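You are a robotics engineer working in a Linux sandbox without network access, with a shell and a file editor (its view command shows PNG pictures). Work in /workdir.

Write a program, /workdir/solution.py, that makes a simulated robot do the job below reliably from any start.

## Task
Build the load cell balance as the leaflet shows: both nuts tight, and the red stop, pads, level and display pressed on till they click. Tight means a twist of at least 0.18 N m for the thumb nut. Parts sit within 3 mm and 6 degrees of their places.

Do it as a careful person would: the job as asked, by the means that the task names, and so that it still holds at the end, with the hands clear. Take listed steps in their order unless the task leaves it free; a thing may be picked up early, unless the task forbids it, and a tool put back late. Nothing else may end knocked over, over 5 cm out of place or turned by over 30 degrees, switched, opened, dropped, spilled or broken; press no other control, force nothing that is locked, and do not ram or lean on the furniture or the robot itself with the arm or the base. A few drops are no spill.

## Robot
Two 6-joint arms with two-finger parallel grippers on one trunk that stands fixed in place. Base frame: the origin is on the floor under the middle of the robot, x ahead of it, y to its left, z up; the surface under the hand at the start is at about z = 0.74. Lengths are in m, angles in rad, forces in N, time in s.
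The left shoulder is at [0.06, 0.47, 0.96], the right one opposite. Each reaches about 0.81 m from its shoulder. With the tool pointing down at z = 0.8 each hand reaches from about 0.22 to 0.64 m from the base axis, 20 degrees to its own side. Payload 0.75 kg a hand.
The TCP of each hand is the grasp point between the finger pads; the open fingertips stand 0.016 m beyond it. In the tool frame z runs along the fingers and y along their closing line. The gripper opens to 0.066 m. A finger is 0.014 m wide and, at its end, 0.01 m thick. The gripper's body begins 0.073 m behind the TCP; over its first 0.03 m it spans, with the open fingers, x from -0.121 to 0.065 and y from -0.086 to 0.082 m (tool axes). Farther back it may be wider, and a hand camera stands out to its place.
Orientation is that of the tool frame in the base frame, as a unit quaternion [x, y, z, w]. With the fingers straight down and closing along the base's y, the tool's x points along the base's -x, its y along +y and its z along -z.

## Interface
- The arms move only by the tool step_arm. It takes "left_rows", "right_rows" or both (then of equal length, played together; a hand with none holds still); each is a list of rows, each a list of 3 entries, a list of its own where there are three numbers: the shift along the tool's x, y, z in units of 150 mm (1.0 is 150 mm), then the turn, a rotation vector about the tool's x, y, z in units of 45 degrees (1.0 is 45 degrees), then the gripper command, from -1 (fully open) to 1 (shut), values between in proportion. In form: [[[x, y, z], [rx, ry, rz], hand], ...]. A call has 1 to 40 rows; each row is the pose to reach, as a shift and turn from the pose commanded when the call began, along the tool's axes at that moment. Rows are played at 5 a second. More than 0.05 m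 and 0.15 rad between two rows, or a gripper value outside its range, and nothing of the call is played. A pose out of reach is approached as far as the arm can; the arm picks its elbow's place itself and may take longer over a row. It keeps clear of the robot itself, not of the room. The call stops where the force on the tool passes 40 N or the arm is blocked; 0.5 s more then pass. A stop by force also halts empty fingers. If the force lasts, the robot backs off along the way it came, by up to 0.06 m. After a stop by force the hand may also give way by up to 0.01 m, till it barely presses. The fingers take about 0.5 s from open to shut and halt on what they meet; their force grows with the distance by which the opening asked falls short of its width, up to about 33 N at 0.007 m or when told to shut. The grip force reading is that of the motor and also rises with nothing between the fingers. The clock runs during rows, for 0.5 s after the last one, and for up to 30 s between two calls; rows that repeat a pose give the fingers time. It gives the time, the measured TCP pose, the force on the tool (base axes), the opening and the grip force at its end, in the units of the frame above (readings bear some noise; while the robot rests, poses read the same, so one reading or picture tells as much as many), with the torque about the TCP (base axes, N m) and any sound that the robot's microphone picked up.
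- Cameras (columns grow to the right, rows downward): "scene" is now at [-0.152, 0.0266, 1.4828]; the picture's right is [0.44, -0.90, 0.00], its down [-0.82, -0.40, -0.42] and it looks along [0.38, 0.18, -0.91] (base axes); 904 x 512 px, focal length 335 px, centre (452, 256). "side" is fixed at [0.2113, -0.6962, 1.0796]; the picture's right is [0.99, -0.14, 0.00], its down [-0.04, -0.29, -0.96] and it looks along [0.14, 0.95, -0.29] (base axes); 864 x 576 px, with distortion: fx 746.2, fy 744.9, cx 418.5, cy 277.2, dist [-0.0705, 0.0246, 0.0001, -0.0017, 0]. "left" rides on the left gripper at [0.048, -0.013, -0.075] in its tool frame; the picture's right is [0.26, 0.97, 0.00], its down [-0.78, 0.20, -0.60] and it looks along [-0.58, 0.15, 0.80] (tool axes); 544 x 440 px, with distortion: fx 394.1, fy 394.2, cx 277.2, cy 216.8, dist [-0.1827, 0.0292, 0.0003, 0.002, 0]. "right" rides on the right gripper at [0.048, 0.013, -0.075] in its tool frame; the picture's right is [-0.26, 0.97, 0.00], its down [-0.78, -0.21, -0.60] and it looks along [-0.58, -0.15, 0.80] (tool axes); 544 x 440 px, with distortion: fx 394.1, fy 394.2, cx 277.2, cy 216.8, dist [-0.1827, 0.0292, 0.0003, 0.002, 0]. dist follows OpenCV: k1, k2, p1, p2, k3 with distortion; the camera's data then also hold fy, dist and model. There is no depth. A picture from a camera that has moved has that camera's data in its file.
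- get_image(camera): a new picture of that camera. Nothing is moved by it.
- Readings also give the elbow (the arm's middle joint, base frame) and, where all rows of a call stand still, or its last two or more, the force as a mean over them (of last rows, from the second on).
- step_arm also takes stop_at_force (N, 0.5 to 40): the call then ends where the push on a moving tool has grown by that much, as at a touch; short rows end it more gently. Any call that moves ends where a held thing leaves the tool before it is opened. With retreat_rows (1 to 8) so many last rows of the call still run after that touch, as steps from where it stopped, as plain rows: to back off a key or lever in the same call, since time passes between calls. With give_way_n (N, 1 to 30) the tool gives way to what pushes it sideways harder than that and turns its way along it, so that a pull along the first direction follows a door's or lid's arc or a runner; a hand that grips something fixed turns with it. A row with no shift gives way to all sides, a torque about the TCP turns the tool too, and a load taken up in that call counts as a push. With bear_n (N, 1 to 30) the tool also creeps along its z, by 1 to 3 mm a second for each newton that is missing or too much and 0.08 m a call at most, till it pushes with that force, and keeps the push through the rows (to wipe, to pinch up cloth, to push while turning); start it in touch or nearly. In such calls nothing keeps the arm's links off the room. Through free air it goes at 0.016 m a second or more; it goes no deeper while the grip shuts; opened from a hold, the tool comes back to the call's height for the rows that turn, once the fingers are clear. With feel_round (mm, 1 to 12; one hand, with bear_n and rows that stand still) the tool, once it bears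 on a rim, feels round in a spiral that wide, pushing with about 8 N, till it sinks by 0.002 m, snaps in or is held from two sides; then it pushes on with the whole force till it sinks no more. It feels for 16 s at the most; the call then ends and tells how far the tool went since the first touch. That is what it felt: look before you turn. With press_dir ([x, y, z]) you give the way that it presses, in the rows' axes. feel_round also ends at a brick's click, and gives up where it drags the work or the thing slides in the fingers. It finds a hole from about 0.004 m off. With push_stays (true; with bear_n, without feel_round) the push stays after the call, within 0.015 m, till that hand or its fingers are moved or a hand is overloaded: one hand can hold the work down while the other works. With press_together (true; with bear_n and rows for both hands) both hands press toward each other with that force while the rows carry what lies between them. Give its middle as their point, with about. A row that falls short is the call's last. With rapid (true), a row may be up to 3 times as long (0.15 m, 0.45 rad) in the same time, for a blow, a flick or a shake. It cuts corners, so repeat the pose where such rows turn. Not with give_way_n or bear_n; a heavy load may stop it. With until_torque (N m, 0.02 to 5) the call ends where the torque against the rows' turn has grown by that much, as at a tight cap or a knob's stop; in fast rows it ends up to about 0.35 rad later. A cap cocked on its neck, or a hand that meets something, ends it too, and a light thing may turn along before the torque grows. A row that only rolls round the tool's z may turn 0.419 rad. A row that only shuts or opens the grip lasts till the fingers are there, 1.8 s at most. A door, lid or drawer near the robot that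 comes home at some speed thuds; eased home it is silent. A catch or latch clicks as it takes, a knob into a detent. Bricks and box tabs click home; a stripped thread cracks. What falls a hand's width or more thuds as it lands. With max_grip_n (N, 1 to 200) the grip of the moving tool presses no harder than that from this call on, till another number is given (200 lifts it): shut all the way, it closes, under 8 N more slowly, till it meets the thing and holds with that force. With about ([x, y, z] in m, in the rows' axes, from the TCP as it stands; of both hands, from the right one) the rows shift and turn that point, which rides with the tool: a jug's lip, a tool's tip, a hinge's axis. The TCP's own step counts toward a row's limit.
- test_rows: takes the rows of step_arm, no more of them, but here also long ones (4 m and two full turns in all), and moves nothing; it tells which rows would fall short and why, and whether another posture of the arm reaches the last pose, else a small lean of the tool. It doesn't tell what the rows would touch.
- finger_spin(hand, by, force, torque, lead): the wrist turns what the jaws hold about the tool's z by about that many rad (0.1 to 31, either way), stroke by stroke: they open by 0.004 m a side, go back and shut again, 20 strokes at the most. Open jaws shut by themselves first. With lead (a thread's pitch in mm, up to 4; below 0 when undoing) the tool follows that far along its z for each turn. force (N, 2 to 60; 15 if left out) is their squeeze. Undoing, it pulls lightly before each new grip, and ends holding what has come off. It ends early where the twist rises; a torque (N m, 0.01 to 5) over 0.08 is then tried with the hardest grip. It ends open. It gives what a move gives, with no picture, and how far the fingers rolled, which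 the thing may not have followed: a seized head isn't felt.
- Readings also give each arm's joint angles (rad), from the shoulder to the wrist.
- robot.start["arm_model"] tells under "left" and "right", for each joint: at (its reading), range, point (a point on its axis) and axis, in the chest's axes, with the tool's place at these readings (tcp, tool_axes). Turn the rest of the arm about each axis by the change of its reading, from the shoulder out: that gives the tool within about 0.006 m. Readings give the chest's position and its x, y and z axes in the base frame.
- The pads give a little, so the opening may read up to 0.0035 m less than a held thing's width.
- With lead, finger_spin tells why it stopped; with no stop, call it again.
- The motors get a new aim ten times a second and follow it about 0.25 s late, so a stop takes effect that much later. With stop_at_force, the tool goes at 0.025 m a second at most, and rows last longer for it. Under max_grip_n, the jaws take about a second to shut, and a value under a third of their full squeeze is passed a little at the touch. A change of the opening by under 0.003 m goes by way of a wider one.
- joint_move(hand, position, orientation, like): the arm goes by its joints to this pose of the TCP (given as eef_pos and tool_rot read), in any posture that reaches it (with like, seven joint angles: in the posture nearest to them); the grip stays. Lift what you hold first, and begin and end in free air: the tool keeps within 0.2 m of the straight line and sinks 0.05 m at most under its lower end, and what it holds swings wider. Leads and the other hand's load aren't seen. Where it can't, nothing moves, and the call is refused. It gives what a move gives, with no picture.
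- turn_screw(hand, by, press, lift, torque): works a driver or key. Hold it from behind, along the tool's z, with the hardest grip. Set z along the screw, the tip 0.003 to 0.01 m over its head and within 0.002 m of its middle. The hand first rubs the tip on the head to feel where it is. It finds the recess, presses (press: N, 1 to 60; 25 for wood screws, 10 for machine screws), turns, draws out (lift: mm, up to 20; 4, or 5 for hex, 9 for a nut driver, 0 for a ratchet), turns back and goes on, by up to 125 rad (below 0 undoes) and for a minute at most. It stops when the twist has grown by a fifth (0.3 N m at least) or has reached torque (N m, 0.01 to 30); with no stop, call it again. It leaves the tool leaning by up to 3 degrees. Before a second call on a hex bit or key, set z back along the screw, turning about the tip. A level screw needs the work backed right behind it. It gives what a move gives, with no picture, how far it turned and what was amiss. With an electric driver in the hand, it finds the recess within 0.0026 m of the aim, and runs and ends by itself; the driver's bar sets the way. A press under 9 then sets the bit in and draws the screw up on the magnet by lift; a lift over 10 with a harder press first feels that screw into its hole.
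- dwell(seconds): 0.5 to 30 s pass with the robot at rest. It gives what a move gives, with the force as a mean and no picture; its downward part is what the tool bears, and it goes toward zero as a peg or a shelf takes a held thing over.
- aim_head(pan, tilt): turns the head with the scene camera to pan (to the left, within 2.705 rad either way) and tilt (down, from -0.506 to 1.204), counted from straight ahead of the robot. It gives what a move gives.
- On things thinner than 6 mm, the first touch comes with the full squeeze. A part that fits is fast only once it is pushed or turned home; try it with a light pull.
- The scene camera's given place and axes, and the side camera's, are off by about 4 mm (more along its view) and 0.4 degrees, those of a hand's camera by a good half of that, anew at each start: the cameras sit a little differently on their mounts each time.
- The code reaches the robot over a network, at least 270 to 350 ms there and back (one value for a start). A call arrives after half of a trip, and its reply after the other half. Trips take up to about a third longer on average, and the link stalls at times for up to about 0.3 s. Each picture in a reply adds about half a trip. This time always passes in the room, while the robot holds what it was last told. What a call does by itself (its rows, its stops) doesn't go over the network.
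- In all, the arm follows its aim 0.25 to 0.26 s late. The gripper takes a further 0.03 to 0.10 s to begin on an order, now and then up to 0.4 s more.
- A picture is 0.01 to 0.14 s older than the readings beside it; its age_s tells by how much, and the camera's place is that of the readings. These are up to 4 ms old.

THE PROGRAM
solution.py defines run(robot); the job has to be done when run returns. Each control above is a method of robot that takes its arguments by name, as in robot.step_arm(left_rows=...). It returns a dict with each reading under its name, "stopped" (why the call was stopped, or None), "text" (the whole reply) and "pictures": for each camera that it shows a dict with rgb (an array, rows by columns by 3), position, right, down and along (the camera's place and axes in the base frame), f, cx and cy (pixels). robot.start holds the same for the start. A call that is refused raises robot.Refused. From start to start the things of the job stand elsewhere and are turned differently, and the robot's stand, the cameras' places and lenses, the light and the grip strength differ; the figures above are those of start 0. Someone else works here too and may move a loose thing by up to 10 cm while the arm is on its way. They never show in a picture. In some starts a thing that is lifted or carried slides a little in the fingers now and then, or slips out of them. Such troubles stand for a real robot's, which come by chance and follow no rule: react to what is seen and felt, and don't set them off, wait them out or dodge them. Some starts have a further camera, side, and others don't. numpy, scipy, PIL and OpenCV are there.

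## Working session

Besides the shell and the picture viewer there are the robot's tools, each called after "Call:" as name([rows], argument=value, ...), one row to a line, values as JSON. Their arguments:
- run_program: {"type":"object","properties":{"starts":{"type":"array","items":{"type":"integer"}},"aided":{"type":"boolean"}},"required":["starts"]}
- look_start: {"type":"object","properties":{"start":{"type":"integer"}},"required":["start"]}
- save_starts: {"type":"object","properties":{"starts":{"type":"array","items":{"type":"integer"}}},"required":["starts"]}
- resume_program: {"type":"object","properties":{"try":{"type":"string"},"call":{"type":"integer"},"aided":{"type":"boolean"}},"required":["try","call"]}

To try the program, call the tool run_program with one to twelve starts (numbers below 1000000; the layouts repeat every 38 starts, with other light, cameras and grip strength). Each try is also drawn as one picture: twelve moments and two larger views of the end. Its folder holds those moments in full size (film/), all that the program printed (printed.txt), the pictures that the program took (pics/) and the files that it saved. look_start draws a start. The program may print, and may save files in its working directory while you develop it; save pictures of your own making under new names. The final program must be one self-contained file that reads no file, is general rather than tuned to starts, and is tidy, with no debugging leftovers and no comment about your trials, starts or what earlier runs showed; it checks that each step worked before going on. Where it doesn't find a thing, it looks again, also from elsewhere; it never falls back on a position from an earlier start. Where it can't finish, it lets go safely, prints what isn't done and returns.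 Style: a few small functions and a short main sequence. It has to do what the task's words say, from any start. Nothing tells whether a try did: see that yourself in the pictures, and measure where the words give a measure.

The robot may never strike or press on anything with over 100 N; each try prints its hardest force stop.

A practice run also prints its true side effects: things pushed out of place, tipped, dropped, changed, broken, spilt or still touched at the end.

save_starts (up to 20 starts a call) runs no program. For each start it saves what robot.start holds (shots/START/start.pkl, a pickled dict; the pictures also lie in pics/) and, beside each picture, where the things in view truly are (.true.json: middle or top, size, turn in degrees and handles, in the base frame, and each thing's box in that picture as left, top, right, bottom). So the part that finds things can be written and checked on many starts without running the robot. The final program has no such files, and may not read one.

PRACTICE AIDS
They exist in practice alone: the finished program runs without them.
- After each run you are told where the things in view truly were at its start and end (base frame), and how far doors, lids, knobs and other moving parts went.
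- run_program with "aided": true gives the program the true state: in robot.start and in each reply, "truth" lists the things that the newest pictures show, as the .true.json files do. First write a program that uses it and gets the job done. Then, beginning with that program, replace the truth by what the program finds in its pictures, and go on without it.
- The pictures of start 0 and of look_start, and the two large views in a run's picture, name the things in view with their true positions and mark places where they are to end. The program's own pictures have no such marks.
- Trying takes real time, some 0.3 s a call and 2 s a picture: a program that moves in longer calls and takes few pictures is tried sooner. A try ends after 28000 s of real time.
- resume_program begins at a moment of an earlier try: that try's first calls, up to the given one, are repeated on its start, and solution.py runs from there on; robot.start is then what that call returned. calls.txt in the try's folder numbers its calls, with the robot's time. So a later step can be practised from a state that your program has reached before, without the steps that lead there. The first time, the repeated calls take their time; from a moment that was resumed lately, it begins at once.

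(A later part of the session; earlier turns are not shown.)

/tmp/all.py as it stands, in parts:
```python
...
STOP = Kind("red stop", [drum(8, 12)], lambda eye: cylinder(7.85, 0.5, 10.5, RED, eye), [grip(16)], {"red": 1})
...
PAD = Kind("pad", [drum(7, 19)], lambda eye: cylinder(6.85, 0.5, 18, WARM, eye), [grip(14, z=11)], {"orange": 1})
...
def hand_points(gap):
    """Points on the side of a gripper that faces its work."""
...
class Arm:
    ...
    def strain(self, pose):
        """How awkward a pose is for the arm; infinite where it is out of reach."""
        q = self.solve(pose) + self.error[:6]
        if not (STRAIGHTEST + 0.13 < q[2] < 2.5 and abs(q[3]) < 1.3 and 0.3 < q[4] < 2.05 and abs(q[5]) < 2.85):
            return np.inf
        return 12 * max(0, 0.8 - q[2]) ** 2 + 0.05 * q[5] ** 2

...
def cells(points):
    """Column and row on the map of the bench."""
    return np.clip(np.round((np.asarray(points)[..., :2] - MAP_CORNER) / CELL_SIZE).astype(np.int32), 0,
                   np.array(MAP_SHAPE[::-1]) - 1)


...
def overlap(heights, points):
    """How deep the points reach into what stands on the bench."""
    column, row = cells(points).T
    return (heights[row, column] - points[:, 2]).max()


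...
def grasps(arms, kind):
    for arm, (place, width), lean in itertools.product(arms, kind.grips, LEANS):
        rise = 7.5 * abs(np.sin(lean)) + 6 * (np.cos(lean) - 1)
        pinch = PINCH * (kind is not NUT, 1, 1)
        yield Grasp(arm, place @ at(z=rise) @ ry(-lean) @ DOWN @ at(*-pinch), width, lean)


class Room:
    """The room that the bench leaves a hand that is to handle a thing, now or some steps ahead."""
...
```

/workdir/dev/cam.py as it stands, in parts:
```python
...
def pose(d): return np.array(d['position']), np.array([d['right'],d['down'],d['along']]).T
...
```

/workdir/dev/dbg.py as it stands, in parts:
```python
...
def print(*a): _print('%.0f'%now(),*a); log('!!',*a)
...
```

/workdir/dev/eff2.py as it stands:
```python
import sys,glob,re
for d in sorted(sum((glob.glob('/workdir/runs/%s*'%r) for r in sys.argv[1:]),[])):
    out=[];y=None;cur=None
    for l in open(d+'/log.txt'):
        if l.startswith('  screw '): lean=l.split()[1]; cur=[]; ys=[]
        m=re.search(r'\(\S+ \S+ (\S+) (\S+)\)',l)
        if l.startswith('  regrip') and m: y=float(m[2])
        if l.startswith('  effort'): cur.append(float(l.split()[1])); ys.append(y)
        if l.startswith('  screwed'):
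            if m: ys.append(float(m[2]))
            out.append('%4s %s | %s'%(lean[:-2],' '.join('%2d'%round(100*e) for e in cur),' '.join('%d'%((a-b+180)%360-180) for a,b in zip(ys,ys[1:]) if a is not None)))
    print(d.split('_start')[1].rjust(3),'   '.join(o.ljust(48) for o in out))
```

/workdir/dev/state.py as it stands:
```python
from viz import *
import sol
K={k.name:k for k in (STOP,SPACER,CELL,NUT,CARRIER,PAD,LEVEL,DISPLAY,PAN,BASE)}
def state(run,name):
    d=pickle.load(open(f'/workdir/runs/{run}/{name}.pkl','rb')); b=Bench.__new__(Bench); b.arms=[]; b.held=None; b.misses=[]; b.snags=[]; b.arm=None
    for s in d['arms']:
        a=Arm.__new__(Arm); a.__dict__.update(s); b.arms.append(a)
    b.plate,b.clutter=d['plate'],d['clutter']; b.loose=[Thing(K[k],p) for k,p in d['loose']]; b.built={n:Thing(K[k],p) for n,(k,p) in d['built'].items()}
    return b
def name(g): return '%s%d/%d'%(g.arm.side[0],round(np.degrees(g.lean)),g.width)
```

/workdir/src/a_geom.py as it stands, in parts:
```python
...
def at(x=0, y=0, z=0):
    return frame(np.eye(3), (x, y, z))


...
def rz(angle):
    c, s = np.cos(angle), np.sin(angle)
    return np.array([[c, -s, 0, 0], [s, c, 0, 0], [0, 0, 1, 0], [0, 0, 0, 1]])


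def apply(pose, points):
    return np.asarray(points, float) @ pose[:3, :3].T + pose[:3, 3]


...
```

```bash
cd /workdir; cat > /tmp/t2.py <<'E'
from state import *
for f,kind in (('12_pad 4',PAD),('33_red stop',STOP)):
    b=state('off',f); th=[t for t in b.loose if t.kind is kind][0]; room=Room(b,th); o=[]
    print(f,th.pose[:3,3],b.plate[:3,3],[(t.kind.name,t.pose[:2,3].round()) for t in b.loose if norm((t.pose-th.pose)[:2,3])<110])
    for g in grasps(b.arms,kind):
        pts=hand_points(g.opening); m=np.where(pts[:,2:]<-20,(0,0,6),0)
        for k in range(24):
            tool=th.pose@rz(k*np.pi/12)@g.hold
            if g.arm.strain(tool)+g.arm.strain(at(z=20)@tool)<np.inf:
                h=apply(tool,pts)-m; c,r=cells(h).T; i=(room.close[r,c]-h[:,2]).argmax()
                o.append((round(overlap(room.close,h),1),round(overlap(room.known,apply(tool,pts)),1),name(g),k,pts[i].round(),h[i].round()))
    for x in sorted(o,key=lambda x:x[0])[:5]: print('  ',x)
E
dev/py /tmp/t2.py
```

```text
12_pad 4 [521.808   9.349 740.   ] [415.  80. 754.] [('display', array([599.,  72.])), ('pad', array([522.,   9.]))]
   (np.float64(7.9), np.float64(7.9), 'r45/14', 7, array([ 8., 19., 16.]), array([504.,  15., 746.]))
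   (np.float64(7.9), np.float64(7.9), 'r45/14', 8, array([ 8., 19., 16.]), array([503.,  10., 746.]))
   (np.float64(7.9), np.float64(7.9), 'r50/14', 7, array([ 8., 19., 16.]), array([504.,  15., 746.]))
   (np.float64(7.9), np.float64(7.9), 'r50/14', 8, array([ 8., 19., 16.]), array([503.,  11., 746.]))
   (np.float64(8.0), np.float64(8.0), 'r40/14', 7, array([ 8., 19., 16.]), array([503.,  14., 746.]))
33_red stop [596.14  -19.433 740.   ] [415.  80. 754.] [('red stop', array([596., -19.])), ('display', array([560.,   7.]))]
   (np.float64(6.5), np.float64(6.3), 'l45/16', 21, array([ 20.,  15., -21.]), array([569.,   7., 755.]))
   (np.float64(9.5), np.float64(8.3), 'l50/16', 21, array([ 20.,  15., -21.]), array([568.,   7., 752.]))
   (np.float64(10.4), np.float64(10.4), 'r35/16', 0, array([12., 15.,  4.]), array([579., -11., 752.]))
   (np.float64(11.3), np.float64(11.3), 'l40/16', 19, array([ 12., -15.,   4.]), array([577., -20., 751.]))
   (np.float64(11.3), np.float64(11.3), 'l40/16', 20, array([ 12., -22.,   4.]), array([574., -30., 751.]))
```

```bash
cd /workdir; python3 dev/eff2.py 033 | cut -c1-200; grep -h tightened runs/033*/log.txt | cut -c1-100 | head -30
```

```text
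102    2 29 29 24 31 25 26 22 28 22 34 | 18 2 2 2 1 2 1 1 1 1     15 14 11 12 15  9 12 15 10  9 16 29 26 24 30 35 29 26 26 31 32 | 45 47 47 45 50 45 50 44 57 -175 23 4 2 2 2 2 1 2 1 2
110    0 38 28 32 26 26 33 33 26 29 25 | 11 3 2 1 2 1 2 1 1 1      0 23 29 26 30 30 31 30 29 27 35 | 25 3 2 2 2 1 2 1 1 1
111    0 27 24 33 24 32 21 23 23 30 27 | 18 2 1 2 1 1 2 1 1 1      5 30 24 28 25 25 24 27 30 24 27 | 11 2 2 2 1 2 1 1 1 1
114    0 22 21 18 25 23 19 21 24 24 17 | 2 1 2 1 1 1 1 1 1 1      0 22 20 22 21 22 22 23 23 22 21 | 3 2 2 1 2 1 1 1 1 1
122    0 21 23 29 26 24 21 23 29 31 26 | 2 3 1 2 1 2 1 1 1 1
127    0 29 26 25 25 24 28 29 23 28 33 | 9 3 2 1 2 2 1 1 1 1      0 27 32 30 27 27 25 30 32 26 26 | 13 3 2 1 2 2 1 1 1 2
128    0 29 26 22 23 23 20 27 28 25 25 | 15 2 2 2 1 1 2 1 1 1      2 17 21 27 26 26 22 26 22 22 25 | 5 2 2 2 1 2 1 1 1 1
135    2 23 30 34 24 31 24 33 30 34 24 | 6 2 2 1 1 1 2 1 1 1      7 29 25 30 27 19 27 24 30 24 19 | 11 3 2 1 1 2 1 1 1 1
140    2 31 31 25 27 30 34 28 30 31 38 | 12 2 2 2 2 2 1 1 2 1     15 15 13 17 19 12 13 14 16 16 15 33 29 30 33 30 19 25 26 31 29 | 45 45 52 43 49 47 46 50 46 141 34 2 3 2 1 2 1 2 1 1
144    0 19 20 19 22 20 19 21 22 23 26 | 17 2 2 1 1 2 1 0 1 1      5 27 19 15 21 26 21 16 18 20 21 | 6 2 2 1 1 1 1 1 1 1
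145    0 30 31 22 32 27 29 30 31 31 27 | 17 3 1 2 2 1 2 1 1 1      2 25 29 22 26 26 22 29 22 26 26 | 17 5 2 2 1 2 1 1 2 1
 98    0 28 31 33 27 29 17 17 25 31 27 | 10 2 2 2 1 2 1 1 1 1     15 25 23 20 28 24 28 24 25 29 26 | 15 1 2 2 1 1 2 1 1 1
  tightened [ 0.    0.02  0.1   0.01  0.16  0.12 -0.02  0.18  0.38  0.23]
  tightened [ 0.   -0.32 -0.37 -0.58 -0.63 -0.63 -0.98 -0.99 -1.03 -1.13]
  tightened [ 0.    0.12  0.02 -0.03 -0.08 -0.16 -0.24 -0.02 -0.03  0.25]
  tightened [ 0.   -0.09 -0.13  0.05 -0.01 -0.09 -0.23 -0.    0.16 -0.05]
  tightened [ 0.   -0.03  0.12  0.04  0.13  0.12  0.05  0.37  0.05  0.24]
  tightened [ 0.    0.26  0.07 -0.12  0.06 -0.14  0.19 -0.21  0.08  0.13]
  tightened [ 0.   -0.07 -0.05 -0.18  0.02 -0.05 -0.12 -0.03 -0.17 -0.18]
  tightened [ 0.    0.16  0.06  0.06  0.09 -0.19  0.2   0.09  0.08  0.14]
  tightened [ 0.   -0.14 -0.3  -0.13 -0.07 -0.11 -0.16 -0.33 -0.25 -0.22]
  tightened [ 0.    0.19 -0.07  0.09  0.09  0.15 -0.05  0.11 -0.13  0.28]
  tightened [ 0.   -0.02 -0.02 -0.07 -0.21 -0.09 -0.05 -0.1  -0.29 -0.07]
  tightened [ 0.   -0.01  0.01  0.07  0.11 -0.11 -0.24 -0.17 -0.08 -0.22]
  tightened [ 0.    0.13 -0.19 -0.06  0.05 -0.12 -0.28 -0.1  -0.09 -0.05]
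  tightened [ 0.   -0.13 -0.22 -0.39 -0.5   0.03 -0.1  -0.01 -0.29 -0.21]
  tightened [ 0.   -0.06  0.2  -0.05  0.21  0.05  0.15  0.18 -0.01  0.13]
  tightened [0.   0.35 0.36 0.58 0.48 0.4  0.53 0.47 0.08 0.34]
  tightened [ 0.    0.02 -0.18  0.24 -0.15 -0.05  0.17  0.06 -0.24 -0.11]
  tightened [ 0.   -0.21  0.03 -0.23 -0.49 -0.69 -0.63 -0.74 -1.15 -1.25]
  tightened [ 0.    0.    0.2   0.14  0.06 -0.05 -0.09 -0.04  0.15  0.08]
  tightened [ 0.    0.07  0.03 -0.02 -0.08 -0.31 -0.26 -0.37 -0.1  -0.04]
  tightened [ 0.   -0.27 -0.19 -0.1  -0.56 -0.31  0.   -0.23 -0.31 -0.23]
  tightened [ 0.   -0.14 -0.16 -0.26 -0.21  0.14 -0.   -0.06 -0.13 -0.36]
  tightened [ 0.   -0.24 -0.06 -0.26 -0.17 -0.29 -0.39 -0.5  -0.41 -0.39]
  tightened [ 0.   -0.07 -0.12 -0.27 -0.08 -0.08  0.05 -0.21 -0.08 -0.25]
  tightened [ 0.   -0.5  -0.27 -0.04 -0.11 -0.31 -0.26 -0.22 -0.11 -0.11]
```

```bash
cd /workdir; grep -H "^!!" runs/02[5-9]*/log.txt runs/03*/log.txt | grep -i "left the tool\|in the fingers\|on its seat" | sed 's/runs\///; s/\/log.txt:!!//' | cut -c1-120; grep -c thud runs/0[23]*/log.txt | grep -v ":0"; ls -d runs/02[5-9]* runs/03* | wc -l
```

```text
025_start0 pan: the pan is not to be seen in the fingers
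025_start0 pan: the pan is not to be seen on its seat
025_start1 pan: the pan is not to be seen on its seat
025_start3 pan: the pan is not to be seen on its seat
025_start30 pan: the pan is not to be seen on its seat
025_start46 pan: the pan is not to be seen on its seat
025_start51 pan: the pan is not to be seen on its seat
025_start59 pan: the pan is not to be seen on its seat
025_start64 second nut: the arm was stopped in row 8 (right hand): the held thing left the tool
025_start64 second nut: the arm was stopped in row 2 (right hand): the held thing left the tool
025_start64 pan: the pan is not to be seen on its seat
028_start91 pad 4: the pad has slid in the fingers
028_start92 second nut: the arm was stopped in row 8 (right hand): the held thing left the tool
029_start82 first nut: the arm was stopped in row 13 (left hand): the held thing left the tool
031_start108 second spacer: the spacer is not to be seen in the fingers
031_start108 second spacer: the second spacer is not to be seen on its seat
032_start97 load cell: the load cell is not to be seen in the fingers
033_start122 second spacer: the arm was stopped in row 8 (left hand): the held thing left the tool
033_start128 display: the display has slid in the fingers
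033_start135 load cell: the load cell is not to be seen in the fingers
033_start135 load cell: the arm was stopped in row 10 (left hand): the held thing left the tool
033_start135 first nut: the arm was stopped in row 7 (left hand): the held thing left the tool
033_start145 load cell: the arm was stopped in row 7 (left hand): the held thing left the tool
72
```

Call:
run_program(starts=[122,135,98,115,117,119,121,123,125,129,131,133], aided=true)

```text
start 122: the program ran to its end; ended at 1740 s after 823 calls; force stops 0; side effects: none; picture: runs/035_start122/film.png
truly, at the start (base frame, m): blue spacer middle [0.398, 0.402, 0.746], turned -83.0 degrees; bar load cell middle [0.285, 0.336, 0.765], turned -86.0 degrees; blue spacer middle [0.243, 0.076, 0.746], turned -99.0 degrees; pan carrier middle [0.304, -0.19, 0.748], turned 22.0 degrees; round pan middle [0.477, -0.187, 0.753], turned 20.0 degrees; overload stop middle [0.353, 0.35, 0.746], turned 40.0 degrees; thumb nut middle [0.472, 0.403, 0.747], turned -129.0 degrees; thumb nut middle [0.503, -0.035, 0.747], turned -97.0 degrees; bubble level middle [0.501, 0.112, 0.748], turned 83.0 degrees; display module middle [0.473, 0.292, 0.751], turned 176.0 degrees; pan pad middle [0.528, 0.052, 0.749], turned 48.0 degrees; pan pad middle [0.489, 0.023, 0.749], turned -121.0 degrees; pan pad middle [0.595, 0.051, 0.749], turned 24.0 degrees; pan pad middle [0.381, 0.286, 0.749], turned -16.0 degrees; balance base middle [0.365, 0.08, 0.768], turned -90.0 degrees; red weight tin middle [0.395, 0.535, 0.748], turned -102.0 degrees
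truly, at the end (base frame, m): blue spacer middle [0.387, 0.164, 0.76], turned -90.0 degrees; bar load cell middle [0.387, 0.111, 0.791], turned -90.0 degrees; blue spacer middle [0.387, 0.058, 0.794], turned -90.0 degrees; pan carrier middle [0.387, 0.058, 0.808], turned 89.0 degrees; round pan middle [0.387, 0.057, 0.835], turned 15.0 degrees; overload stop middle [0.387, 0.058, 0.76], turned 10.0 degrees; thumb nut middle [0.387, 0.164, 0.795], turned 155.0 degrees; thumb nut middle [0.387, 0.058, 0.816], turned 175.0 degrees; bubble level middle [0.31, -0.014, 0.762], turned 97.0 degrees; display module middle [0.311, 0.151, 0.765], turned -90.0 degrees; pan pad middle [0.341, 0.058, 0.818], turned 62.0 degrees; pan pad middle [0.386, 0.012, 0.818], turned -136.0 degrees; pan pad middle [0.433, 0.057, 0.818], turned -3.0 degrees; pan pad middle [0.387, 0.104, 0.818], turned -47.0 degrees; check weight body middle [0.385, -0.51, 0.788], turned -90.0 degrees; blue weight case middle [0.3, 0.53, 0.748], turned -84.0 degrees
1740 The balance is built.

start 135: the program ran to its end; ended at 2416 s after 1116 calls; force stops 0; side effects: none; picture: runs/035_start135/film.png
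truly, at the start (base frame, m): blue spacer middle [0.435, 0.249, 0.746], turned 22.0 degrees; bar load cell middle [0.466, 0.343, 0.765], turned 12.0 degrees; blue spacer middle [0.595, 0.234, 0.746], turned -142.0 degrees; pan carrier middle [0.412, -0.304, 0.748], turned 105.0 degrees; round pan middle [0.572, -0.333, 0.753], turned -79.0 degrees; overload stop middle [0.682, 0.167, 0.746], turned 79.0 degrees; thumb nut middle [0.511, 0.241, 0.747], turned 6.0 degrees; thumb nut middle [0.484, 0.157, 0.747], turned -52.0 degrees; bubble level middle [0.546, 0.144, 0.748], turned 126.0 degrees; display module middle [0.63, -0.14, 0.751], turned -6.0 degrees; pan pad middle [0.416, 0.137, 0.749], turned 5.0 degrees; pan pad middle [0.344, 0.072, 0.749], turned -104.0 degrees; pan pad middle [0.438, 0.178, 0.749], turned -135.0 degrees; pan pad middle [0.473, -0.21, 0.749], turned 95.0 degrees; balance base middle [0.465, -0.02, 0.768], turned -90.0 degrees; blue weight case middle [0.4, 0.43, 0.748], turned -84.0 degrees
truly, at the end (base frame, m): blue spacer middle [0.483, 0.067, 0.76], turned -88.0 degrees; bar load cell middle [0.484, 0.015, 0.791], turned -88.0 degrees; blue spacer middle [0.486, -0.038, 0.794], turned -86.0 degrees; pan carrier middle [0.486, -0.038, 0.808], turned 93.0 degrees; round pan middle [0.486, -0.039, 0.835], turned -26.0 degrees; overload stop middle [0.487, -0.038, 0.76], turned 20.0 degrees; thumb nut middle [0.483, 0.068, 0.795], turned -131.0 degrees; thumb nut middle [0.486, -0.038, 0.816], turned -64.0 degrees; bubble level middle [0.412, -0.113, 0.762], turned 157.0 degrees; display module middle [0.407, 0.052, 0.765], turned -88.0 degrees; pan pad middle [0.532, -0.036, 0.818], turned 35.0 degrees; pan pad middle [0.489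, -0.084, 0.818], turned -73.0 degrees; pan pad middle [0.483, 0.008, 0.818], turned -119.0 degrees; pan pad middle [0.44, -0.041, 0.818], turned 94.0 degrees; green tipped slug middle [0.405, -0.46, 0.76], turned 0.0 degrees; yellow tipped slug middle [0.45, -0.46, 0.76], turned 0.0 degrees
106 red stop: the red stop cannot be set as it is held
237 first spacer: the spacer is not where it seemed to be
1005 second spacer: the arm was stopped in row 7 (left hand): the held thing left the tool
2416 The balance is built.

start 98: the program ran to its end; ended at 2330 s after 1135 calls; force stops 0; side effects: none; picture: runs/035_start98/film.png
truly, at the start (base frame, m): blue spacer middle [0.517, 0.329, 0.746], turned 148.0 degrees; bar load cell middle [0.393, 0.259, 0.765], turned -93.0 degrees; blue spacer middle [0.497, 0.235, 0.746], turned 36.0 degrees; pan carrier middle [0.394, -0.307, 0.748], turned -4.0 degrees; round pan middle [0.586, -0.181, 0.753], turned 93.0 degrees; overload stop middle [0.711, 0.365, 0.746], turned 63.0 degrees; thumb nut middle [0.345, 0.12, 0.747], turned 123.0 degrees; thumb nut middle [0.576, 0.28, 0.747], turned -64.0 degrees; bubble level middle [0.695, 0.309, 0.748], turned -101.0 degrees; display module middle [0.619, -0.056, 0.751], turned -52.0 degrees; pan pad middle [0.519, 0.434, 0.749], turned -123.0 degrees; pan pad middle [0.619, 0.291, 0.749], turned -120.0 degrees; pan pad middle [0.592, 0.154, 0.749], turned -29.0 degrees; pan pad middle [0.575, 0.008, 0.749], turned 19.0 degrees; balance base middle [0.465, 0.03, 0.768], turned -90.0 degrees
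truly, at the end (base frame, m): blue spacer middle [0.486, 0.112, 0.76], turned 90.0 degrees; bar load cell middle [0.486, 0.059, 0.791], turned -90.0 degrees; blue spacer middle [0.486, 0.005, 0.794], turned -90.0 degrees; pan carrier middle [0.486, 0.006, 0.808], turned 90.0 degrees; round pan middle [0.485, 0.005, 0.835], turned 135.0 degrees; overload stop middle [0.487, 0.006, 0.76], turned 34.0 degrees; thumb nut middle [0.486, 0.112, 0.795], turned 57.0 degrees; thumb nut middle [0.486, 0.006, 0.816], turned -131.0 degrees; bubble level middle [0.41, -0.066, 0.762], turned -101.0 degrees; display module middle [0.41, 0.099, 0.765], turned -90.0 degrees; pan pad middle [0.532, 0.006, 0.818], turned -139.0 degrees; pan pad middle [0.486, 0.052, 0.818], turned -180.0 degrees; pan pad middle [0.486, -0.04, 0.818], turned -44.0 degrees; pan pad middle [0.44, 0.006, 0.818], turned 4.0 degrees; green tipped slug middle [0.405, -0.41, 0.76], turned 0.0 degrees; blue weight case middle [0.4, 0.48, 0.748], turned -84.0 degrees
1985 level: the level does not go on
2330 The balance is built.

start 115: the program ran to its end; ended at 1726 s after 837 calls; force stops 0; side effects: none; picture: runs/035_start115/film.png
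truly, at the start (base frame, m): blue spacer middle [0.504, 0.374, 0.746], turned -100.0 degrees; bar load cell middle [0.331, 0.36, 0.765], turned 104.0 degrees; blue spacer middle [0.309, 0.223, 0.746], turned -128.0 degrees; pan carrier middle [0.34, -0.178, 0.748], turned 178.0 degrees; round pan middle [0.552, -0.241, 0.753], turned 161.0 degrees; overload stop middle [0.557, 0.239, 0.746], turned -142.0 degrees; thumb nut middle [0.466, 0.268, 0.747], turned -66.0 degrees; thumb nut middle [0.404, 0.36, 0.747], turned -106.0 degrees; bubble level middle [0.573, 0.156, 0.748], turned 43.0 degrees; display module middle [0.56, 0.044, 0.751], turned 33.0 degrees; pan pad middle [0.529, 0.144, 0.749], turned 57.0 degrees; pan pad middle [0.557, -0.116, 0.749], turned -34.0 degrees; pan pad middle [0.44, 0.221, 0.749], turned 174.0 degrees; pan pad middle [0.625, 0.182, 0.749], turned 94.0 degrees; balance base middle [0.415, 0.03, 0.768], turned -90.0 degrees; blue weight case middle [0.35, 0.48, 0.748], turned -84.0 degrees
truly, at the end (base frame, m): blue spacer middle [0.434, 0.01, 0.794], turned 90.0 degrees; bar load cell middle [0.435, 0.063, 0.791], turned -91.0 degrees; blue spacer middle [0.436, 0.116, 0.76], turned -90.0 degrees; pan carrier middle [0.435, 0.009, 0.808], turned -90.0 degrees; round pan middle [0.434, 0.009, 0.835], turned -148.0 degrees; overload stop middle [0.436, 0.009, 0.76], turned -143.0 degrees; thumb nut middle [0.434, 0.01, 0.816], turned -122.0 degrees; thumb nut middle [0.436, 0.115, 0.795], turned -174.0 degrees; bubble level middle [0.36, -0.063, 0.762], turned 29.0 degrees; display module middle [0.36, 0.102, 0.765], turned -90.0 degrees; pan pad middle [0.389, 0.01, 0.818], turned 56.0 degrees; pan pad middle [0.434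, -0.037, 0.818], turned -4.0 degrees; pan pad middle [0.435, 0.055, 0.818], turned 144.0 degrees; pan pad middle [0.481, 0.009, 0.818], turned 75.0 degrees; green tipped slug middle [0.355, -0.41, 0.76], turned 0.0 degrees; check weight body middle [0.435, -0.56, 0.788], turned -90.0 degrees
1726 The balance is built.

start 117: the program ran to its end; ended at 2076 s after 936 calls; force stops 0; side effects: none; picture: runs/035_start117/film.png
truly, at the start (base frame, m): blue spacer middle [0.572, 0.261, 0.746], turned -127.0 degrees; bar load cell middle [0.345, 0.293, 0.765], turned 71.0 degrees; blue spacer middle [0.546, 0.341, 0.746], turned 5.0 degrees; pan carrier middle [0.368, -0.276, 0.748], turned -89.0 degrees; round pan middle [0.527, -0.268, 0.753], turned -73.0 degrees; overload stop middle [0.599, 0.188, 0.746], turned 29.0 degrees; thumb nut middle [0.469, 0.168, 0.747], turned 60.0 degrees; thumb nut middle [0.358, 0.171, 0.747], turned 127.0 degrees; bubble level middle [0.606, 0.116, 0.748], turned -148.0 degrees; display module middle [0.571, -0.051, 0.751], turned 122.0 degrees; pan pad middle [0.476, 0.238, 0.749], turned 12.0 degrees; pan pad middle [0.489, 0.348, 0.749], turned 70.0 degrees; pan pad middle [0.522, 0.171, 0.749], turned -38.0 degrees; pan pad middle [0.297, 0.02, 0.749], turned 72.0 degrees; balance base middle [0.415, -0.02, 0.768], turned -90.0 degrees; blue weight case middle [0.35, 0.43, 0.748], turned -84.0 degrees
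truly, at the end (base frame, m): blue spacer middle [0.437, 0.064, 0.76], turned 90.0 degrees; bar load cell middle [0.437, 0.011, 0.791], turned -90.0 degrees; blue spacer middle [0.437, -0.042, 0.794], turned 90.0 degrees; pan carrier middle [0.437, -0.042, 0.808], turned -90.0 degrees; round pan middle [0.437, -0.041, 0.835], turned -40.0 degrees; overload stop middle [0.437, -0.042, 0.76], turned 44.0 degrees; thumb nut middle [0.437, -0.042, 0.816], turned 54.0 degrees; thumb nut middle [0.436, 0.064, 0.795], turned 94.0 degrees; bubble level middle [0.36, -0.114, 0.762], turned -87.0 degrees; display module middle [0.36, 0.051, 0.765], turned -90.0 degrees; pan pad middle [0.437, 0.004, 0.818], turned -18.0 degrees; pan pad middle [0.483, -0.042, 0.818], turned -2.0 degrees; pan pad middle [0.438, -0.088, 0.818], turned 7.0 degrees; pan pad middle [0.391, -0.042, 0.818], turned 105.0 degrees; green tipped slug middle [0.355, -0.46, 0.76], turned 0.0 degrees; yellow tipped slug middle [0.4, -0.46, 0.76], turned 0.0 degrees
2076 The balance is built.

start 119: the program ran to its end; ended at 2156 s after 986 calls; force stops 0; side effects: none; picture: runs/035_start119/film.png
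truly, at the start (base frame, m): blue spacer middle [0.619, 0.302, 0.746], turned 37.0 degrees; bar load cell middle [0.32, 0.325, 0.765], turned -123.0 degrees; blue spacer middle [0.496, 0.229, 0.746], turned -35.0 degrees; pan carrier middle [0.366, -0.19, 0.748], turned 172.0 degrees; round pan middle [0.537, -0.249, 0.753], turned 160.0 degrees; overload stop middle [0.533, 0.308, 0.746], turned -27.0 degrees; thumb nut middle [0.624, 0.114, 0.747], turned 50.0 degrees; thumb nut middle [0.405, 0.29, 0.747], turned -8.0 degrees; bubble level middle [0.555, 0.021, 0.748], turned -14.0 degrees; display module middle [0.556, -0.056, 0.751], turned 15.0 degrees; pan pad middle [0.447, 0.43, 0.749], turned 39.0 degrees; pan pad middle [0.628, -0.035, 0.749], turned -25.0 degrees; pan pad middle [0.471, -0.129, 0.749], turned -27.0 degrees; pan pad middle [0.573, 0.129, 0.749], turned 49.0 degrees; balance base middle [0.415, 0.03, 0.768], turned -90.0 degrees; green tipped slug middle [0.355, -0.41, 0.76], turned 0.0 degrees
truly, at the end (base frame, m): blue spacer middle [0.436, 0.008, 0.794], turned 90.0 degrees; bar load cell middle [0.436, 0.061, 0.791], turned -90.0 degrees; blue spacer middle [0.437, 0.114, 0.76], turned -90.0 degrees; pan carrier middle [0.436, 0.008, 0.808], turned -90.0 degrees; round pan middle [0.435, 0.009, 0.835], turned -153.0 degrees; overload stop middle [0.436, 0.008, 0.76], turned -56.0 degrees; thumb nut middle [0.436, 0.008, 0.816], turned -8.0 degrees; thumb nut middle [0.436, 0.114, 0.795], turned -62.0 degrees; bubble level middle [0.359, -0.064, 0.762], turned 90.0 degrees; display module middle [0.36, 0.101, 0.765], turned -90.0 degrees; pan pad middle [0.436, 0.054, 0.818], turned 159.0 degrees; pan pad middle [0.39, 0.008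, 0.818], turned -68.0 degrees; pan pad middle [0.436, -0.038, 0.818], turned -57.0 degrees; pan pad middle [0.482, 0.008, 0.818], turned 50.0 degrees; green tipped slug middle [0.355, -0.41, 0.76], turned 0.0 degrees; blue weight case middle [0.35, 0.48, 0.748], turned -84.0 degrees
2023 display: the display does not go on
2156 The balance is built.

start 121: the program ran to its end; ended at 1497 s after 600 calls; force stops 0; side effects: none; picture: runs/035_start121/film.png
truly, at the start (base frame, m): blue spacer middle [0.384, 0.392, 0.746], turned 115.0 degrees; bar load cell middle [0.417, 0.254, 0.765], turned 173.0 degrees; blue spacer middle [0.477, 0.338, 0.746], turned 110.0 degrees; pan carrier middle [0.388, -0.135, 0.748], turned 19.0 degrees; round pan middle [0.54, -0.155, 0.753], turned 0.0 degrees; overload stop middle [0.545, 0.166, 0.746], turned 75.0 degrees; thumb nut middle [0.532, 0.299, 0.747], turned 38.0 degrees; thumb nut middle [0.546, 0.08, 0.747], turned 143.0 degrees; bubble level middle [0.589, 0.178, 0.748], turned 6.0 degrees; display module middle [0.566, -0.008, 0.751], turned 128.0 degrees; pan pad middle [0.422, 0.47, 0.749], turned 151.0 degrees; pan pad middle [0.299, 0.191, 0.749], turned -18.0 degrees; pan pad middle [0.488, 0.433, 0.749], turned 5.0 degrees; pan pad middle [0.299, -0.032, 0.749], turned -137.0 degrees; balance base middle [0.415, 0.08, 0.768], turned -90.0 degrees; green tipped slug middle [0.355, -0.36, 0.76], turned 0.0 degrees
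truly, at the end (base frame, m): blue spacer middle [0.436, 0.163, 0.76], turned 91.0 degrees; bar load cell middle [0.436, 0.11, 0.791], turned -90.0 degrees; blue spacer middle [0.437, 0.057, 0.794], turned 91.0 degrees; pan carrier middle [0.437, 0.057, 0.808], turned 91.0 degrees; round pan middle [0.54, -0.155, 0.753], turned 0.0 degrees; overload stop middle [0.436, 0.058, 0.76], turned -90.0 degrees; thumb nut middle [0.436, 0.164, 0.795], turned 18.0 degrees; thumb nut middle [0.493, 0.112, 0.761], turned 70.0 degrees; bubble level middle [0.589, 0.178, 0.748], turned 6.0 degrees; display module middle [0.529, 0.285, 0.751], turned -89.0 degrees; pan pad middle [0.422, 0.47, 0.749], turned 151.0 degrees; pan pad middle [0.299, 0.191, 0.749], turned -18.0 degrees; pan pad middle [0.488, 0.433, 0.749], turned 5.0 degrees; pan pad middle [0.299, -0.032, 0.749], turned -137.0 degrees; check weight body middle [0.435, -0.51, 0.788], turned -90.0 degrees; blue weight case middle [0.35, 0.53, 0.748], turned -84.0 degrees
277 first nut: the arm was stopped in row 7 (left hand): the held thing left the tool
714 second spacer: the spacer is not where it seemed to be
835 carrier: the arm was stopped in row 10 (left hand): the held thing left the tool
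982 second nut: the arm was stopped in row 22 (left hand): the held thing left the tool
1007 second nut: the thumb nut is not where it seemed to be
1038 second nut: the thumb nut is not where it seemed to be
1076 second nut: the thumb nut is not where it seemed to be
1163 second nut: the thumb nut is not where it seemed to be
1245 second nut: the thumb nut is not where it seemed to be
1326 second nut: the thumb nut is not where it seemed to be
1406 second nut: the thumb nut is not where it seemed to be
1487 second nut: the thumb nut is not where it seemed to be
1497 Not done: second nut, pad 1, pad 2, pad 3, pad 4, level, display, pan

start 123: the program ran to its end; ended at 1781 s after 839 calls; force stops 0; side effects: none; picture: runs/035_start123/film.png
truly, at the start (base frame, m): blue spacer middle [0.338, 0.247, 0.746], turned 134.0 degrees; bar load cell middle [0.359, 0.395, 0.765], turned 93.0 degrees; blue spacer middle [0.536, 0.378, 0.746], turned 140.0 degrees; pan carrier middle [0.347, -0.196, 0.748], turned 173.0 degrees; round pan middle [0.517, -0.164, 0.753], turned -134.0 degrees; overload stop middle [0.553, 0.08, 0.746], turned 81.0 degrees; thumb nut middle [0.433, 0.326, 0.747], turned 180.0 degrees; thumb nut middle [0.497, 0.273, 0.747], turned 4.0 degrees; bubble level middle [0.613, 0.433, 0.748], turned -118.0 degrees; display module middle [0.561, -0.01, 0.751], turned -92.0 degrees; pan pad middle [0.515, 0.436, 0.749], turned 159.0 degrees; pan pad middle [0.458, 0.365, 0.749], turned 79.0 degrees; pan pad middle [0.59, 0.297, 0.749], turned 106.0 degrees; pan pad middle [0.392, 0.261, 0.749], turned 143.0 degrees; balance base middle [0.415, 0.08, 0.768], turned -90.0 degrees; blue weight case middle [0.35, 0.53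, 0.748], turned -84.0 degrees
truly, at the end (base frame, m): blue spacer middle [0.434, 0.163, 0.76], turned 90.0 degrees; bar load cell middle [0.435, 0.111, 0.791], turned -90.0 degrees; blue spacer middle [0.435, 0.057, 0.794], turned 90.0 degrees; pan carrier middle [0.435, 0.057, 0.808], turned -90.0 degrees; round pan middle [0.434, 0.057, 0.835], turned -153.0 degrees; overload stop middle [0.435, 0.058, 0.76], turned 81.0 degrees; thumb nut middle [0.435, 0.058, 0.816], turned 169.0 degrees; thumb nut middle [0.434, 0.164, 0.795], turned -49.0 degrees; bubble level middle [0.359, -0.015, 0.762], turned -177.0 degrees; display module middle [0.358, 0.15, 0.765], turned -89.0 degrees; pan pad middle [0.389, 0.057, 0.818], turned -171.0 degrees; pan pad middle [0.435, 0.011, 0.818], turned 49.0 degrees; pan pad middle [0.435, 0.103, 0.818], turned 17.0 degrees; pan pad middle [0.481, 0.057, 0.818], turned 127.0 degrees; check weight body middle [0.435, -0.51, 0.788], turned -90.0 degrees; green tipped slug middle [0.355, -0.36, 0.76], turned 0.0 degrees
700 second spacer: the arm was stopped in row 9 (left hand): the held thing left the tool
736 second spacer: the arm was stopped in row 1 (left hand): the held thing left the tool
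1781 The balance is built.

start 125: the program ran to its end; ended at 1820 s after 874 calls; force stops 0; side effects: none; picture: runs/035_start125/film.png
truly, at the start (base frame, m): blue spacer middle [0.668, 0.388, 0.746], turned 61.0 degrees; bar load cell middle [0.374, 0.354, 0.765], turned -11.0 degrees; blue spacer middle [0.384, 0.26, 0.746], turned -116.0 degrees; pan carrier middle [0.437, -0.141, 0.748], turned -87.0 degrees; round pan middle [0.586, -0.202, 0.753], turned 83.0 degrees; overload stop middle [0.574, 0.453, 0.746], turned 24.0 degrees; thumb nut middle [0.626, 0.146, 0.747], turned -108.0 degrees; thumb nut middle [0.567, 0.172, 0.747], turned 69.0 degrees; bubble level middle [0.614, 0.206, 0.748], turned -87.0 degrees; display module middle [0.616, -0.082, 0.751], turned -160.0 degrees; pan pad middle [0.482, 0.386, 0.749], turned 167.0 degrees; pan pad middle [0.542, 0.31, 0.749], turned -84.0 degrees; pan pad middle [0.439, 0.264, 0.749], turned 32.0 degrees; pan pad middle [0.539, 0.114, 0.749], turned -151.0 degrees; balance base middle [0.415, 0.08, 0.768], turned -90.0 degrees; blue weight case middle [0.35, 0.53, 0.748], turned -84.0 degrees
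truly, at the end (base frame, m): blue spacer middle [0.436, 0.058, 0.794], turned 90.0 degrees; bar load cell middle [0.436, 0.111, 0.791], turned -90.0 degrees; blue spacer middle [0.437, 0.163, 0.76], turned -90.0 degrees; pan carrier middle [0.436, 0.057, 0.808], turned -90.0 degrees; round pan middle [0.436, 0.057, 0.835], turned 145.0 degrees; overload stop middle [0.437, 0.057, 0.76], turned -13.0 degrees; thumb nut middle [0.436, 0.058, 0.816], turned -159.0 degrees; thumb nut middle [0.436, 0.163, 0.795], turned 39.0 degrees; bubble level middle [0.36, -0.015, 0.762], turned -71.0 degrees; display module middle [0.36, 0.15, 0.765], turned -90.0 degrees; pan pad middle [0.39, 0.057, 0.818], turned 152.0 degrees; pan pad middle [0.435, 0.011, 0.818], turned -115.0 degrees; pan pad middle [0.436, 0.103, 0.818], turned 0.0 degrees; pan pad middle [0.482, 0.057, 0.818], turned -151.0 degrees; check weight body middle [0.435, -0.51, 0.788], turned -90.0 degrees; blue weight case middle [0.35, 0.53, 0.748], turned -84.0 degrees
1820 The balance is built.

start 129: the program ran to its end; ended at 2056 s after 929 calls; force stops 0; side effects: none; picture: runs/035_start129/film.png
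truly, at the start (base frame, m): blue spacer middle [0.478, 0.23, 0.746], turned -104.0 degrees; bar load cell middle [0.295, 0.174, 0.765], turned -91.0 degrees; blue spacer middle [0.595, 0.05, 0.746], turned -54.0 degrees; pan carrier middle [0.403, -0.308, 0.748], turned 50.0 degrees; round pan middle [0.614, -0.32, 0.753], turned -90.0 degrees; overload stop middle [0.577, 0.263, 0.746], turned -139.0 degrees; thumb nut middle [0.412, 0.221, 0.747], turned -72.0 degrees; thumb nut middle [0.449, 0.338, 0.747], turned -62.0 degrees; bubble level middle [0.526, 0.185, 0.748], turned -97.0 degrees; display module middle [0.608, -0.167, 0.751], turned 4.0 degrees; pan pad middle [0.303, -0.035, 0.749], turned -149.0 degrees; pan pad middle [0.666, 0.247, 0.749], turned -160.0 degrees; pan pad middle [0.388, 0.145, 0.749], turned 102.0 degrees; pan pad middle [0.449, 0.16, 0.749], turned 16.0 degrees; balance base middle [0.415, -0.02, 0.768], turned -90.0 degrees; blue weight case middle [0.35, 0.43, 0.748], turned -84.0 degrees
truly, at the end (base frame, m): blue spacer middle [0.437, 0.064, 0.76], turned -90.0 degrees; bar load cell middle [0.437, 0.012, 0.791], turned -90.0 degrees; blue spacer middle [0.437, -0.041, 0.794], turned -91.0 degrees; pan carrier middle [0.437, -0.041, 0.808], turned 90.0 degrees; round pan middle [0.437, -0.041, 0.835], turned -54.0 degrees; overload stop middle [0.438, -0.042, 0.76], turned 176.0 degrees; thumb nut middle [0.437, -0.041, 0.816], turned -71.0 degrees; thumb nut middle [0.437, 0.064, 0.795], turned -136.0 degrees; bubble level middle [0.361, -0.114, 0.762], turned -111.0 degrees; display module middle [0.361, 0.051, 0.765], turned -90.0 degrees; pan pad middle [0.391, -0.041, 0.818], turned -119.0 degrees; pan pad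 middle [0.483, -0.042, 0.818], turned 154.0 degrees; pan pad middle [0.438, 0.005, 0.818], turned 87.0 degrees; pan pad middle [0.437, -0.087, 0.818], turned 76.0 degrees; green tipped slug middle [0.355, -0.46, 0.76], turned 0.0 degrees; yellow tipped slug middle [0.4, -0.46, 0.76], turned 0.0 degrees
197 load cell: the load cell is not where it seemed to be
2056 The balance is built.

start 131: the program ran to its end; ended at 1681 s after 790 calls; force stops 0; side effects: none; picture: runs/035_start131/film.png
truly, at the start (base frame, m): blue spacer middle [0.618, 0.342, 0.746], turned 1.0 degrees; bar load cell middle [0.367, 0.324, 0.765], turned -98.0 degrees; blue spacer middle [0.552, 0.154, 0.746], turned 163.0 degrees; pan carrier middle [0.333, -0.24, 0.748], turned 133.0 degrees; round pan middle [0.564, -0.17, 0.753], turned -35.0 degrees; overload stop middle [0.587, 0.204, 0.746], turned -106.0 degrees; thumb nut middle [0.539, 0.245, 0.747], turned 30.0 degrees; thumb nut middle [0.501, 0.397, 0.747], turned -66.0 degrees; bubble level middle [0.605, 0.425, 0.748], turned -107.0 degrees; display module middle [0.368, -0.114, 0.751], turned 177.0 degrees; pan pad middle [0.555, 0.105, 0.749], turned 170.0 degrees; pan pad middle [0.31, 0.314, 0.749], turned -58.0 degrees; pan pad middle [0.559, 0.354, 0.749], turned 87.0 degrees; pan pad middle [0.487, 0.299, 0.749], turned -13.0 degrees; balance base middle [0.415, 0.08, 0.768], turned -90.0 degrees; green tipped slug middle [0.355, -0.36, 0.76], turned 0.0 degrees
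truly, at the end (base frame, m): blue spacer middle [0.436, 0.058, 0.794], turned -91.0 degrees; bar load cell middle [0.436, 0.11, 0.791], turned -91.0 degrees; blue spacer middle [0.437, 0.163, 0.76], turned 90.0 degrees; pan carrier middle [0.436, 0.058, 0.808], turned -91.0 degrees; round pan middle [0.434, 0.057, 0.835], turned 25.0 degrees; overload stop middle [0.437, 0.057, 0.76], turned -108.0 degrees; thumb nut middle [0.437, 0.163, 0.795], turned -22.0 degrees; thumb nut middle [0.435, 0.057, 0.816], turned -137.0 degrees; bubble level middle [0.359, -0.015, 0.762], turned -179.0 degrees; display module middle [0.361, 0.15, 0.765], turned -90.0 degrees; pan pad middle [0.39, 0.058, 0.818], turned -160.0 degrees; pan pad middle [0.436, 0.104, 0.818], turned -94.0 degrees; pan pad middle [0.435, 0.012, 0.818], turned 56.0 degrees; pan pad middle [0.482, 0.057, 0.818], turned -43.0 degrees; check weight body middle [0.435, -0.51, 0.788], turned -90.0 degrees; blue weight case middle [0.35, 0.53, 0.748], turned -84.0 degrees
1681 The balance is built.

start 133: the program ran to its end; ended at 1820 s after 865 calls; force stops 0; side effects: none; picture: runs/035_start133/film.png
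truly, at the start (base frame, m): blue spacer middle [0.407, 0.335, 0.746], turned 98.0 degrees; bar load cell middle [0.318, 0.392, 0.765], turned 56.0 degrees; blue spacer middle [0.519, 0.4, 0.746], turned -85.0 degrees; pan carrier middle [0.305, -0.111, 0.748], turned 90.0 degrees; round pan middle [0.491, -0.096, 0.753], turned 157.0 degrees; overload stop middle [0.536, 0.498, 0.746], turned -87.0 degrees; thumb nut middle [0.525, 0.331, 0.747], turned 97.0 degrees; thumb nut middle [0.413, 0.462, 0.747], turned -131.0 degrees; bubble level middle [0.49, 0.247, 0.748], turned 59.0 degrees; display module middle [0.523, 0.107, 0.751], turned -169.0 degrees; pan pad middle [0.63, 0.42, 0.749], turned -4.0 degrees; pan pad middle [0.536, 0.037, 0.749], turned 72.0 degrees; pan pad middle [0.464, 0.336, 0.749], turned 98.0 degrees; pan pad middle [0.441, 0.408, 0.749], turned -21.0 degrees; balance base middle [0.365, 0.13, 0.768], turned -90.0 degrees; blue weight case middle [0.3, 0.58, 0.748], turned -84.0 degrees
truly, at the end (base frame, m): blue spacer middle [0.386, 0.213, 0.76], turned 90.0 degrees; bar load cell middle [0.385, 0.161, 0.791], turned -90.0 degrees; blue spacer middle [0.385, 0.108, 0.794], turned -90.0 degrees; pan carrier middle [0.386, 0.108, 0.808], turned 90.0 degrees; round pan middle [0.385, 0.108, 0.835], turned -122.0 degrees; overload stop middle [0.386, 0.108, 0.76], turned -83.0 degrees; thumb nut middle [0.385, 0.108, 0.816], turned -118.0 degrees; thumb nut middle [0.386, 0.214, 0.795], turned 167.0 degrees; bubble level middle [0.31, 0.035, 0.762], turned 42.0 degrees; display module middle [0.31, 0.2, 0.765], turned -89.0 degrees; pan pad middle [0.432, 0.108, 0.818], turned -50.0 degrees; pan pad middle [0.386, 0.062, 0.818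], turned 72.0 degrees; pan pad middle [0.34, 0.108, 0.818], turned 97.0 degrees; pan pad middle [0.386, 0.154, 0.818], turned -67.0 degrees; check weight body middle [0.385, -0.46, 0.788], turned -90.0 degrees; blue weight case middle [0.3, 0.58, 0.748], turned -84.0 degrees
95 red stop: the red stop is not where it seemed to be
1582 level: the level does not go on
1820 The balance is built.
```

```bash
cd /workdir; ls; wc -l src/*.py; cp -r src dev/src_035; ls runs | tail -15; tail -60 runs/035_start121/log.txt | cut -c1-220
```

```text
dev
pics
runs
shots
solution.py
src
start0
stats.py
   75 src/a_geom.py
  132 src/b_vision.py
  197 src/c_parts.py
  216 src/d_arm.py
  173 src/e_plan.py
   77 src/f_move.py
  170 src/g_survey.py
  359 src/h_hand.py
  108 src/i_job.py
 1507 total
033_start98
034_start122
035_start115
035_start117
035_start119
035_start121
035_start122
035_start123
035_start125
035_start129
035_start131
035_start133
035_start135
035_start98
off
  second nut thumb nut left 0 0 26 [497. 108.]
  [107] sight 0.38 32 [ 0.3 -3.1 -0.3] [-0. -0. -0.]
!! second nut: the thumb nut is not where it seemed to be
  found pan 0.99 [ 555. -167.  740.] 0
  found pad 0.99 [306. -38. 740.] 0
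  found display 0.98 [534. 280. 740.] -90
  found pad 0.96 [429. 466. 740.] 0
  found pad 0.95 [306. 187. 740.] 0
  found level 0.94 [600. 172. 740.] 0
  found pad 0.72 [492. 427. 740.] 0
  found thumb nut 0.32 [705. 484. 740.] 0
  second nut thumb nut left 20 0 26 [705. 484.]
  [108] sight 0.28 24 [ 1.4 -2.   0.1] [0. 0. 0.]
!! second nut: the thumb nut is not where it seemed to be
  found pan 0.98 [ 555. -167.  740.] 0
  found display 0.98 [534. 280. 740.] -90
  found pad 0.97 [429. 466. 740.] 0
  found pad 0.96 [306. -38. 740.] 0
  found pad 0.94 [306. 187. 740.] 0
  found level 0.93 [600. 172. 740.] 0
  found pad 0.82 [492. 427. 740.] 0
  found thumb nut 0.32 [497. 108. 754.] 0
  second nut thumb nut left 0 0 26 [497. 108.]
  [109] sight 0.43 36 [ 0.7 -3.7 -0.3] [ 0. -0. -0.]
!! second nut: the thumb nut is not where it seemed to be
  found pad 0.99 [429. 466. 740.] 0
  found pan 0.98 [ 555. -167.  740.] 0
  found display 0.98 [534. 280. 740.] -90
  found pad 0.96 [306. 187. 740.] 0
  found pad 0.94 [306. -38. 740.] 0
  found level 0.93 [600. 172. 740.] 0
  found pad 0.78 [492. 427. 740.] 0
  found thumb nut 0.3 [729. 487. 740.] 0
  second nut thumb nut left 30 0 26 [729. 487.]
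  [110] sight 0.24 21 [-12.   -2.3   0. ] [-0. -0.  0.]
!! second nut: the thumb nut is not where it seemed to be
  found display 0.99 [534. 280. 740.] -90
  found pan 0.97 [ 555. -167.  740.] 0
  found pad 0.94 [306. -38. 740.] 0
  found pad 0.94 [429. 466. 740.] 0
  found level 0.93 [600. 172. 740.] 0
  found pad 0.93 [306. 187. 740.] 0
  found pad 0.8 [492. 427. 740.] 0
  found thumb nut 0.25 [816. 481. 740.] 0
  second nut thumb nut left 50 0 26 [816. 481.]
  [111] sight 0.34 29 [51.4  1.3  0.4] [ 0.  0. -0.]
!! second nut: the thumb nut is not where it seemed to be
  found pan 0.99 [ 555. -167.  740.] 0
  found pad 0.99 [429. 466. 740.] 0
  found display 0.98 [534. 280. 740.] -90
  found level 0.92 [600. 172. 740.] 0
  found pad 0.91 [306. 187. 740.] 0
  found pad 0.87 [306. -38. 740.] 0
  found pad 0.81 [492. 427. 740.] 0
  found thumb nut 0.26 [756. 487. 740.] 0
  second nut thumb nut left 40 0 26 [756. 487.]
  [112] sight 0.29 25 [31.7 -5.  -0. ] [-0.  0. -0.]
!! second nut: the thumb nut is not where it seemed to be
kept second nut t=1486.9 cpu 266
!! Not done: second nut, pad 1, pad 2, pad 3, pad 4, level, display, pan
```

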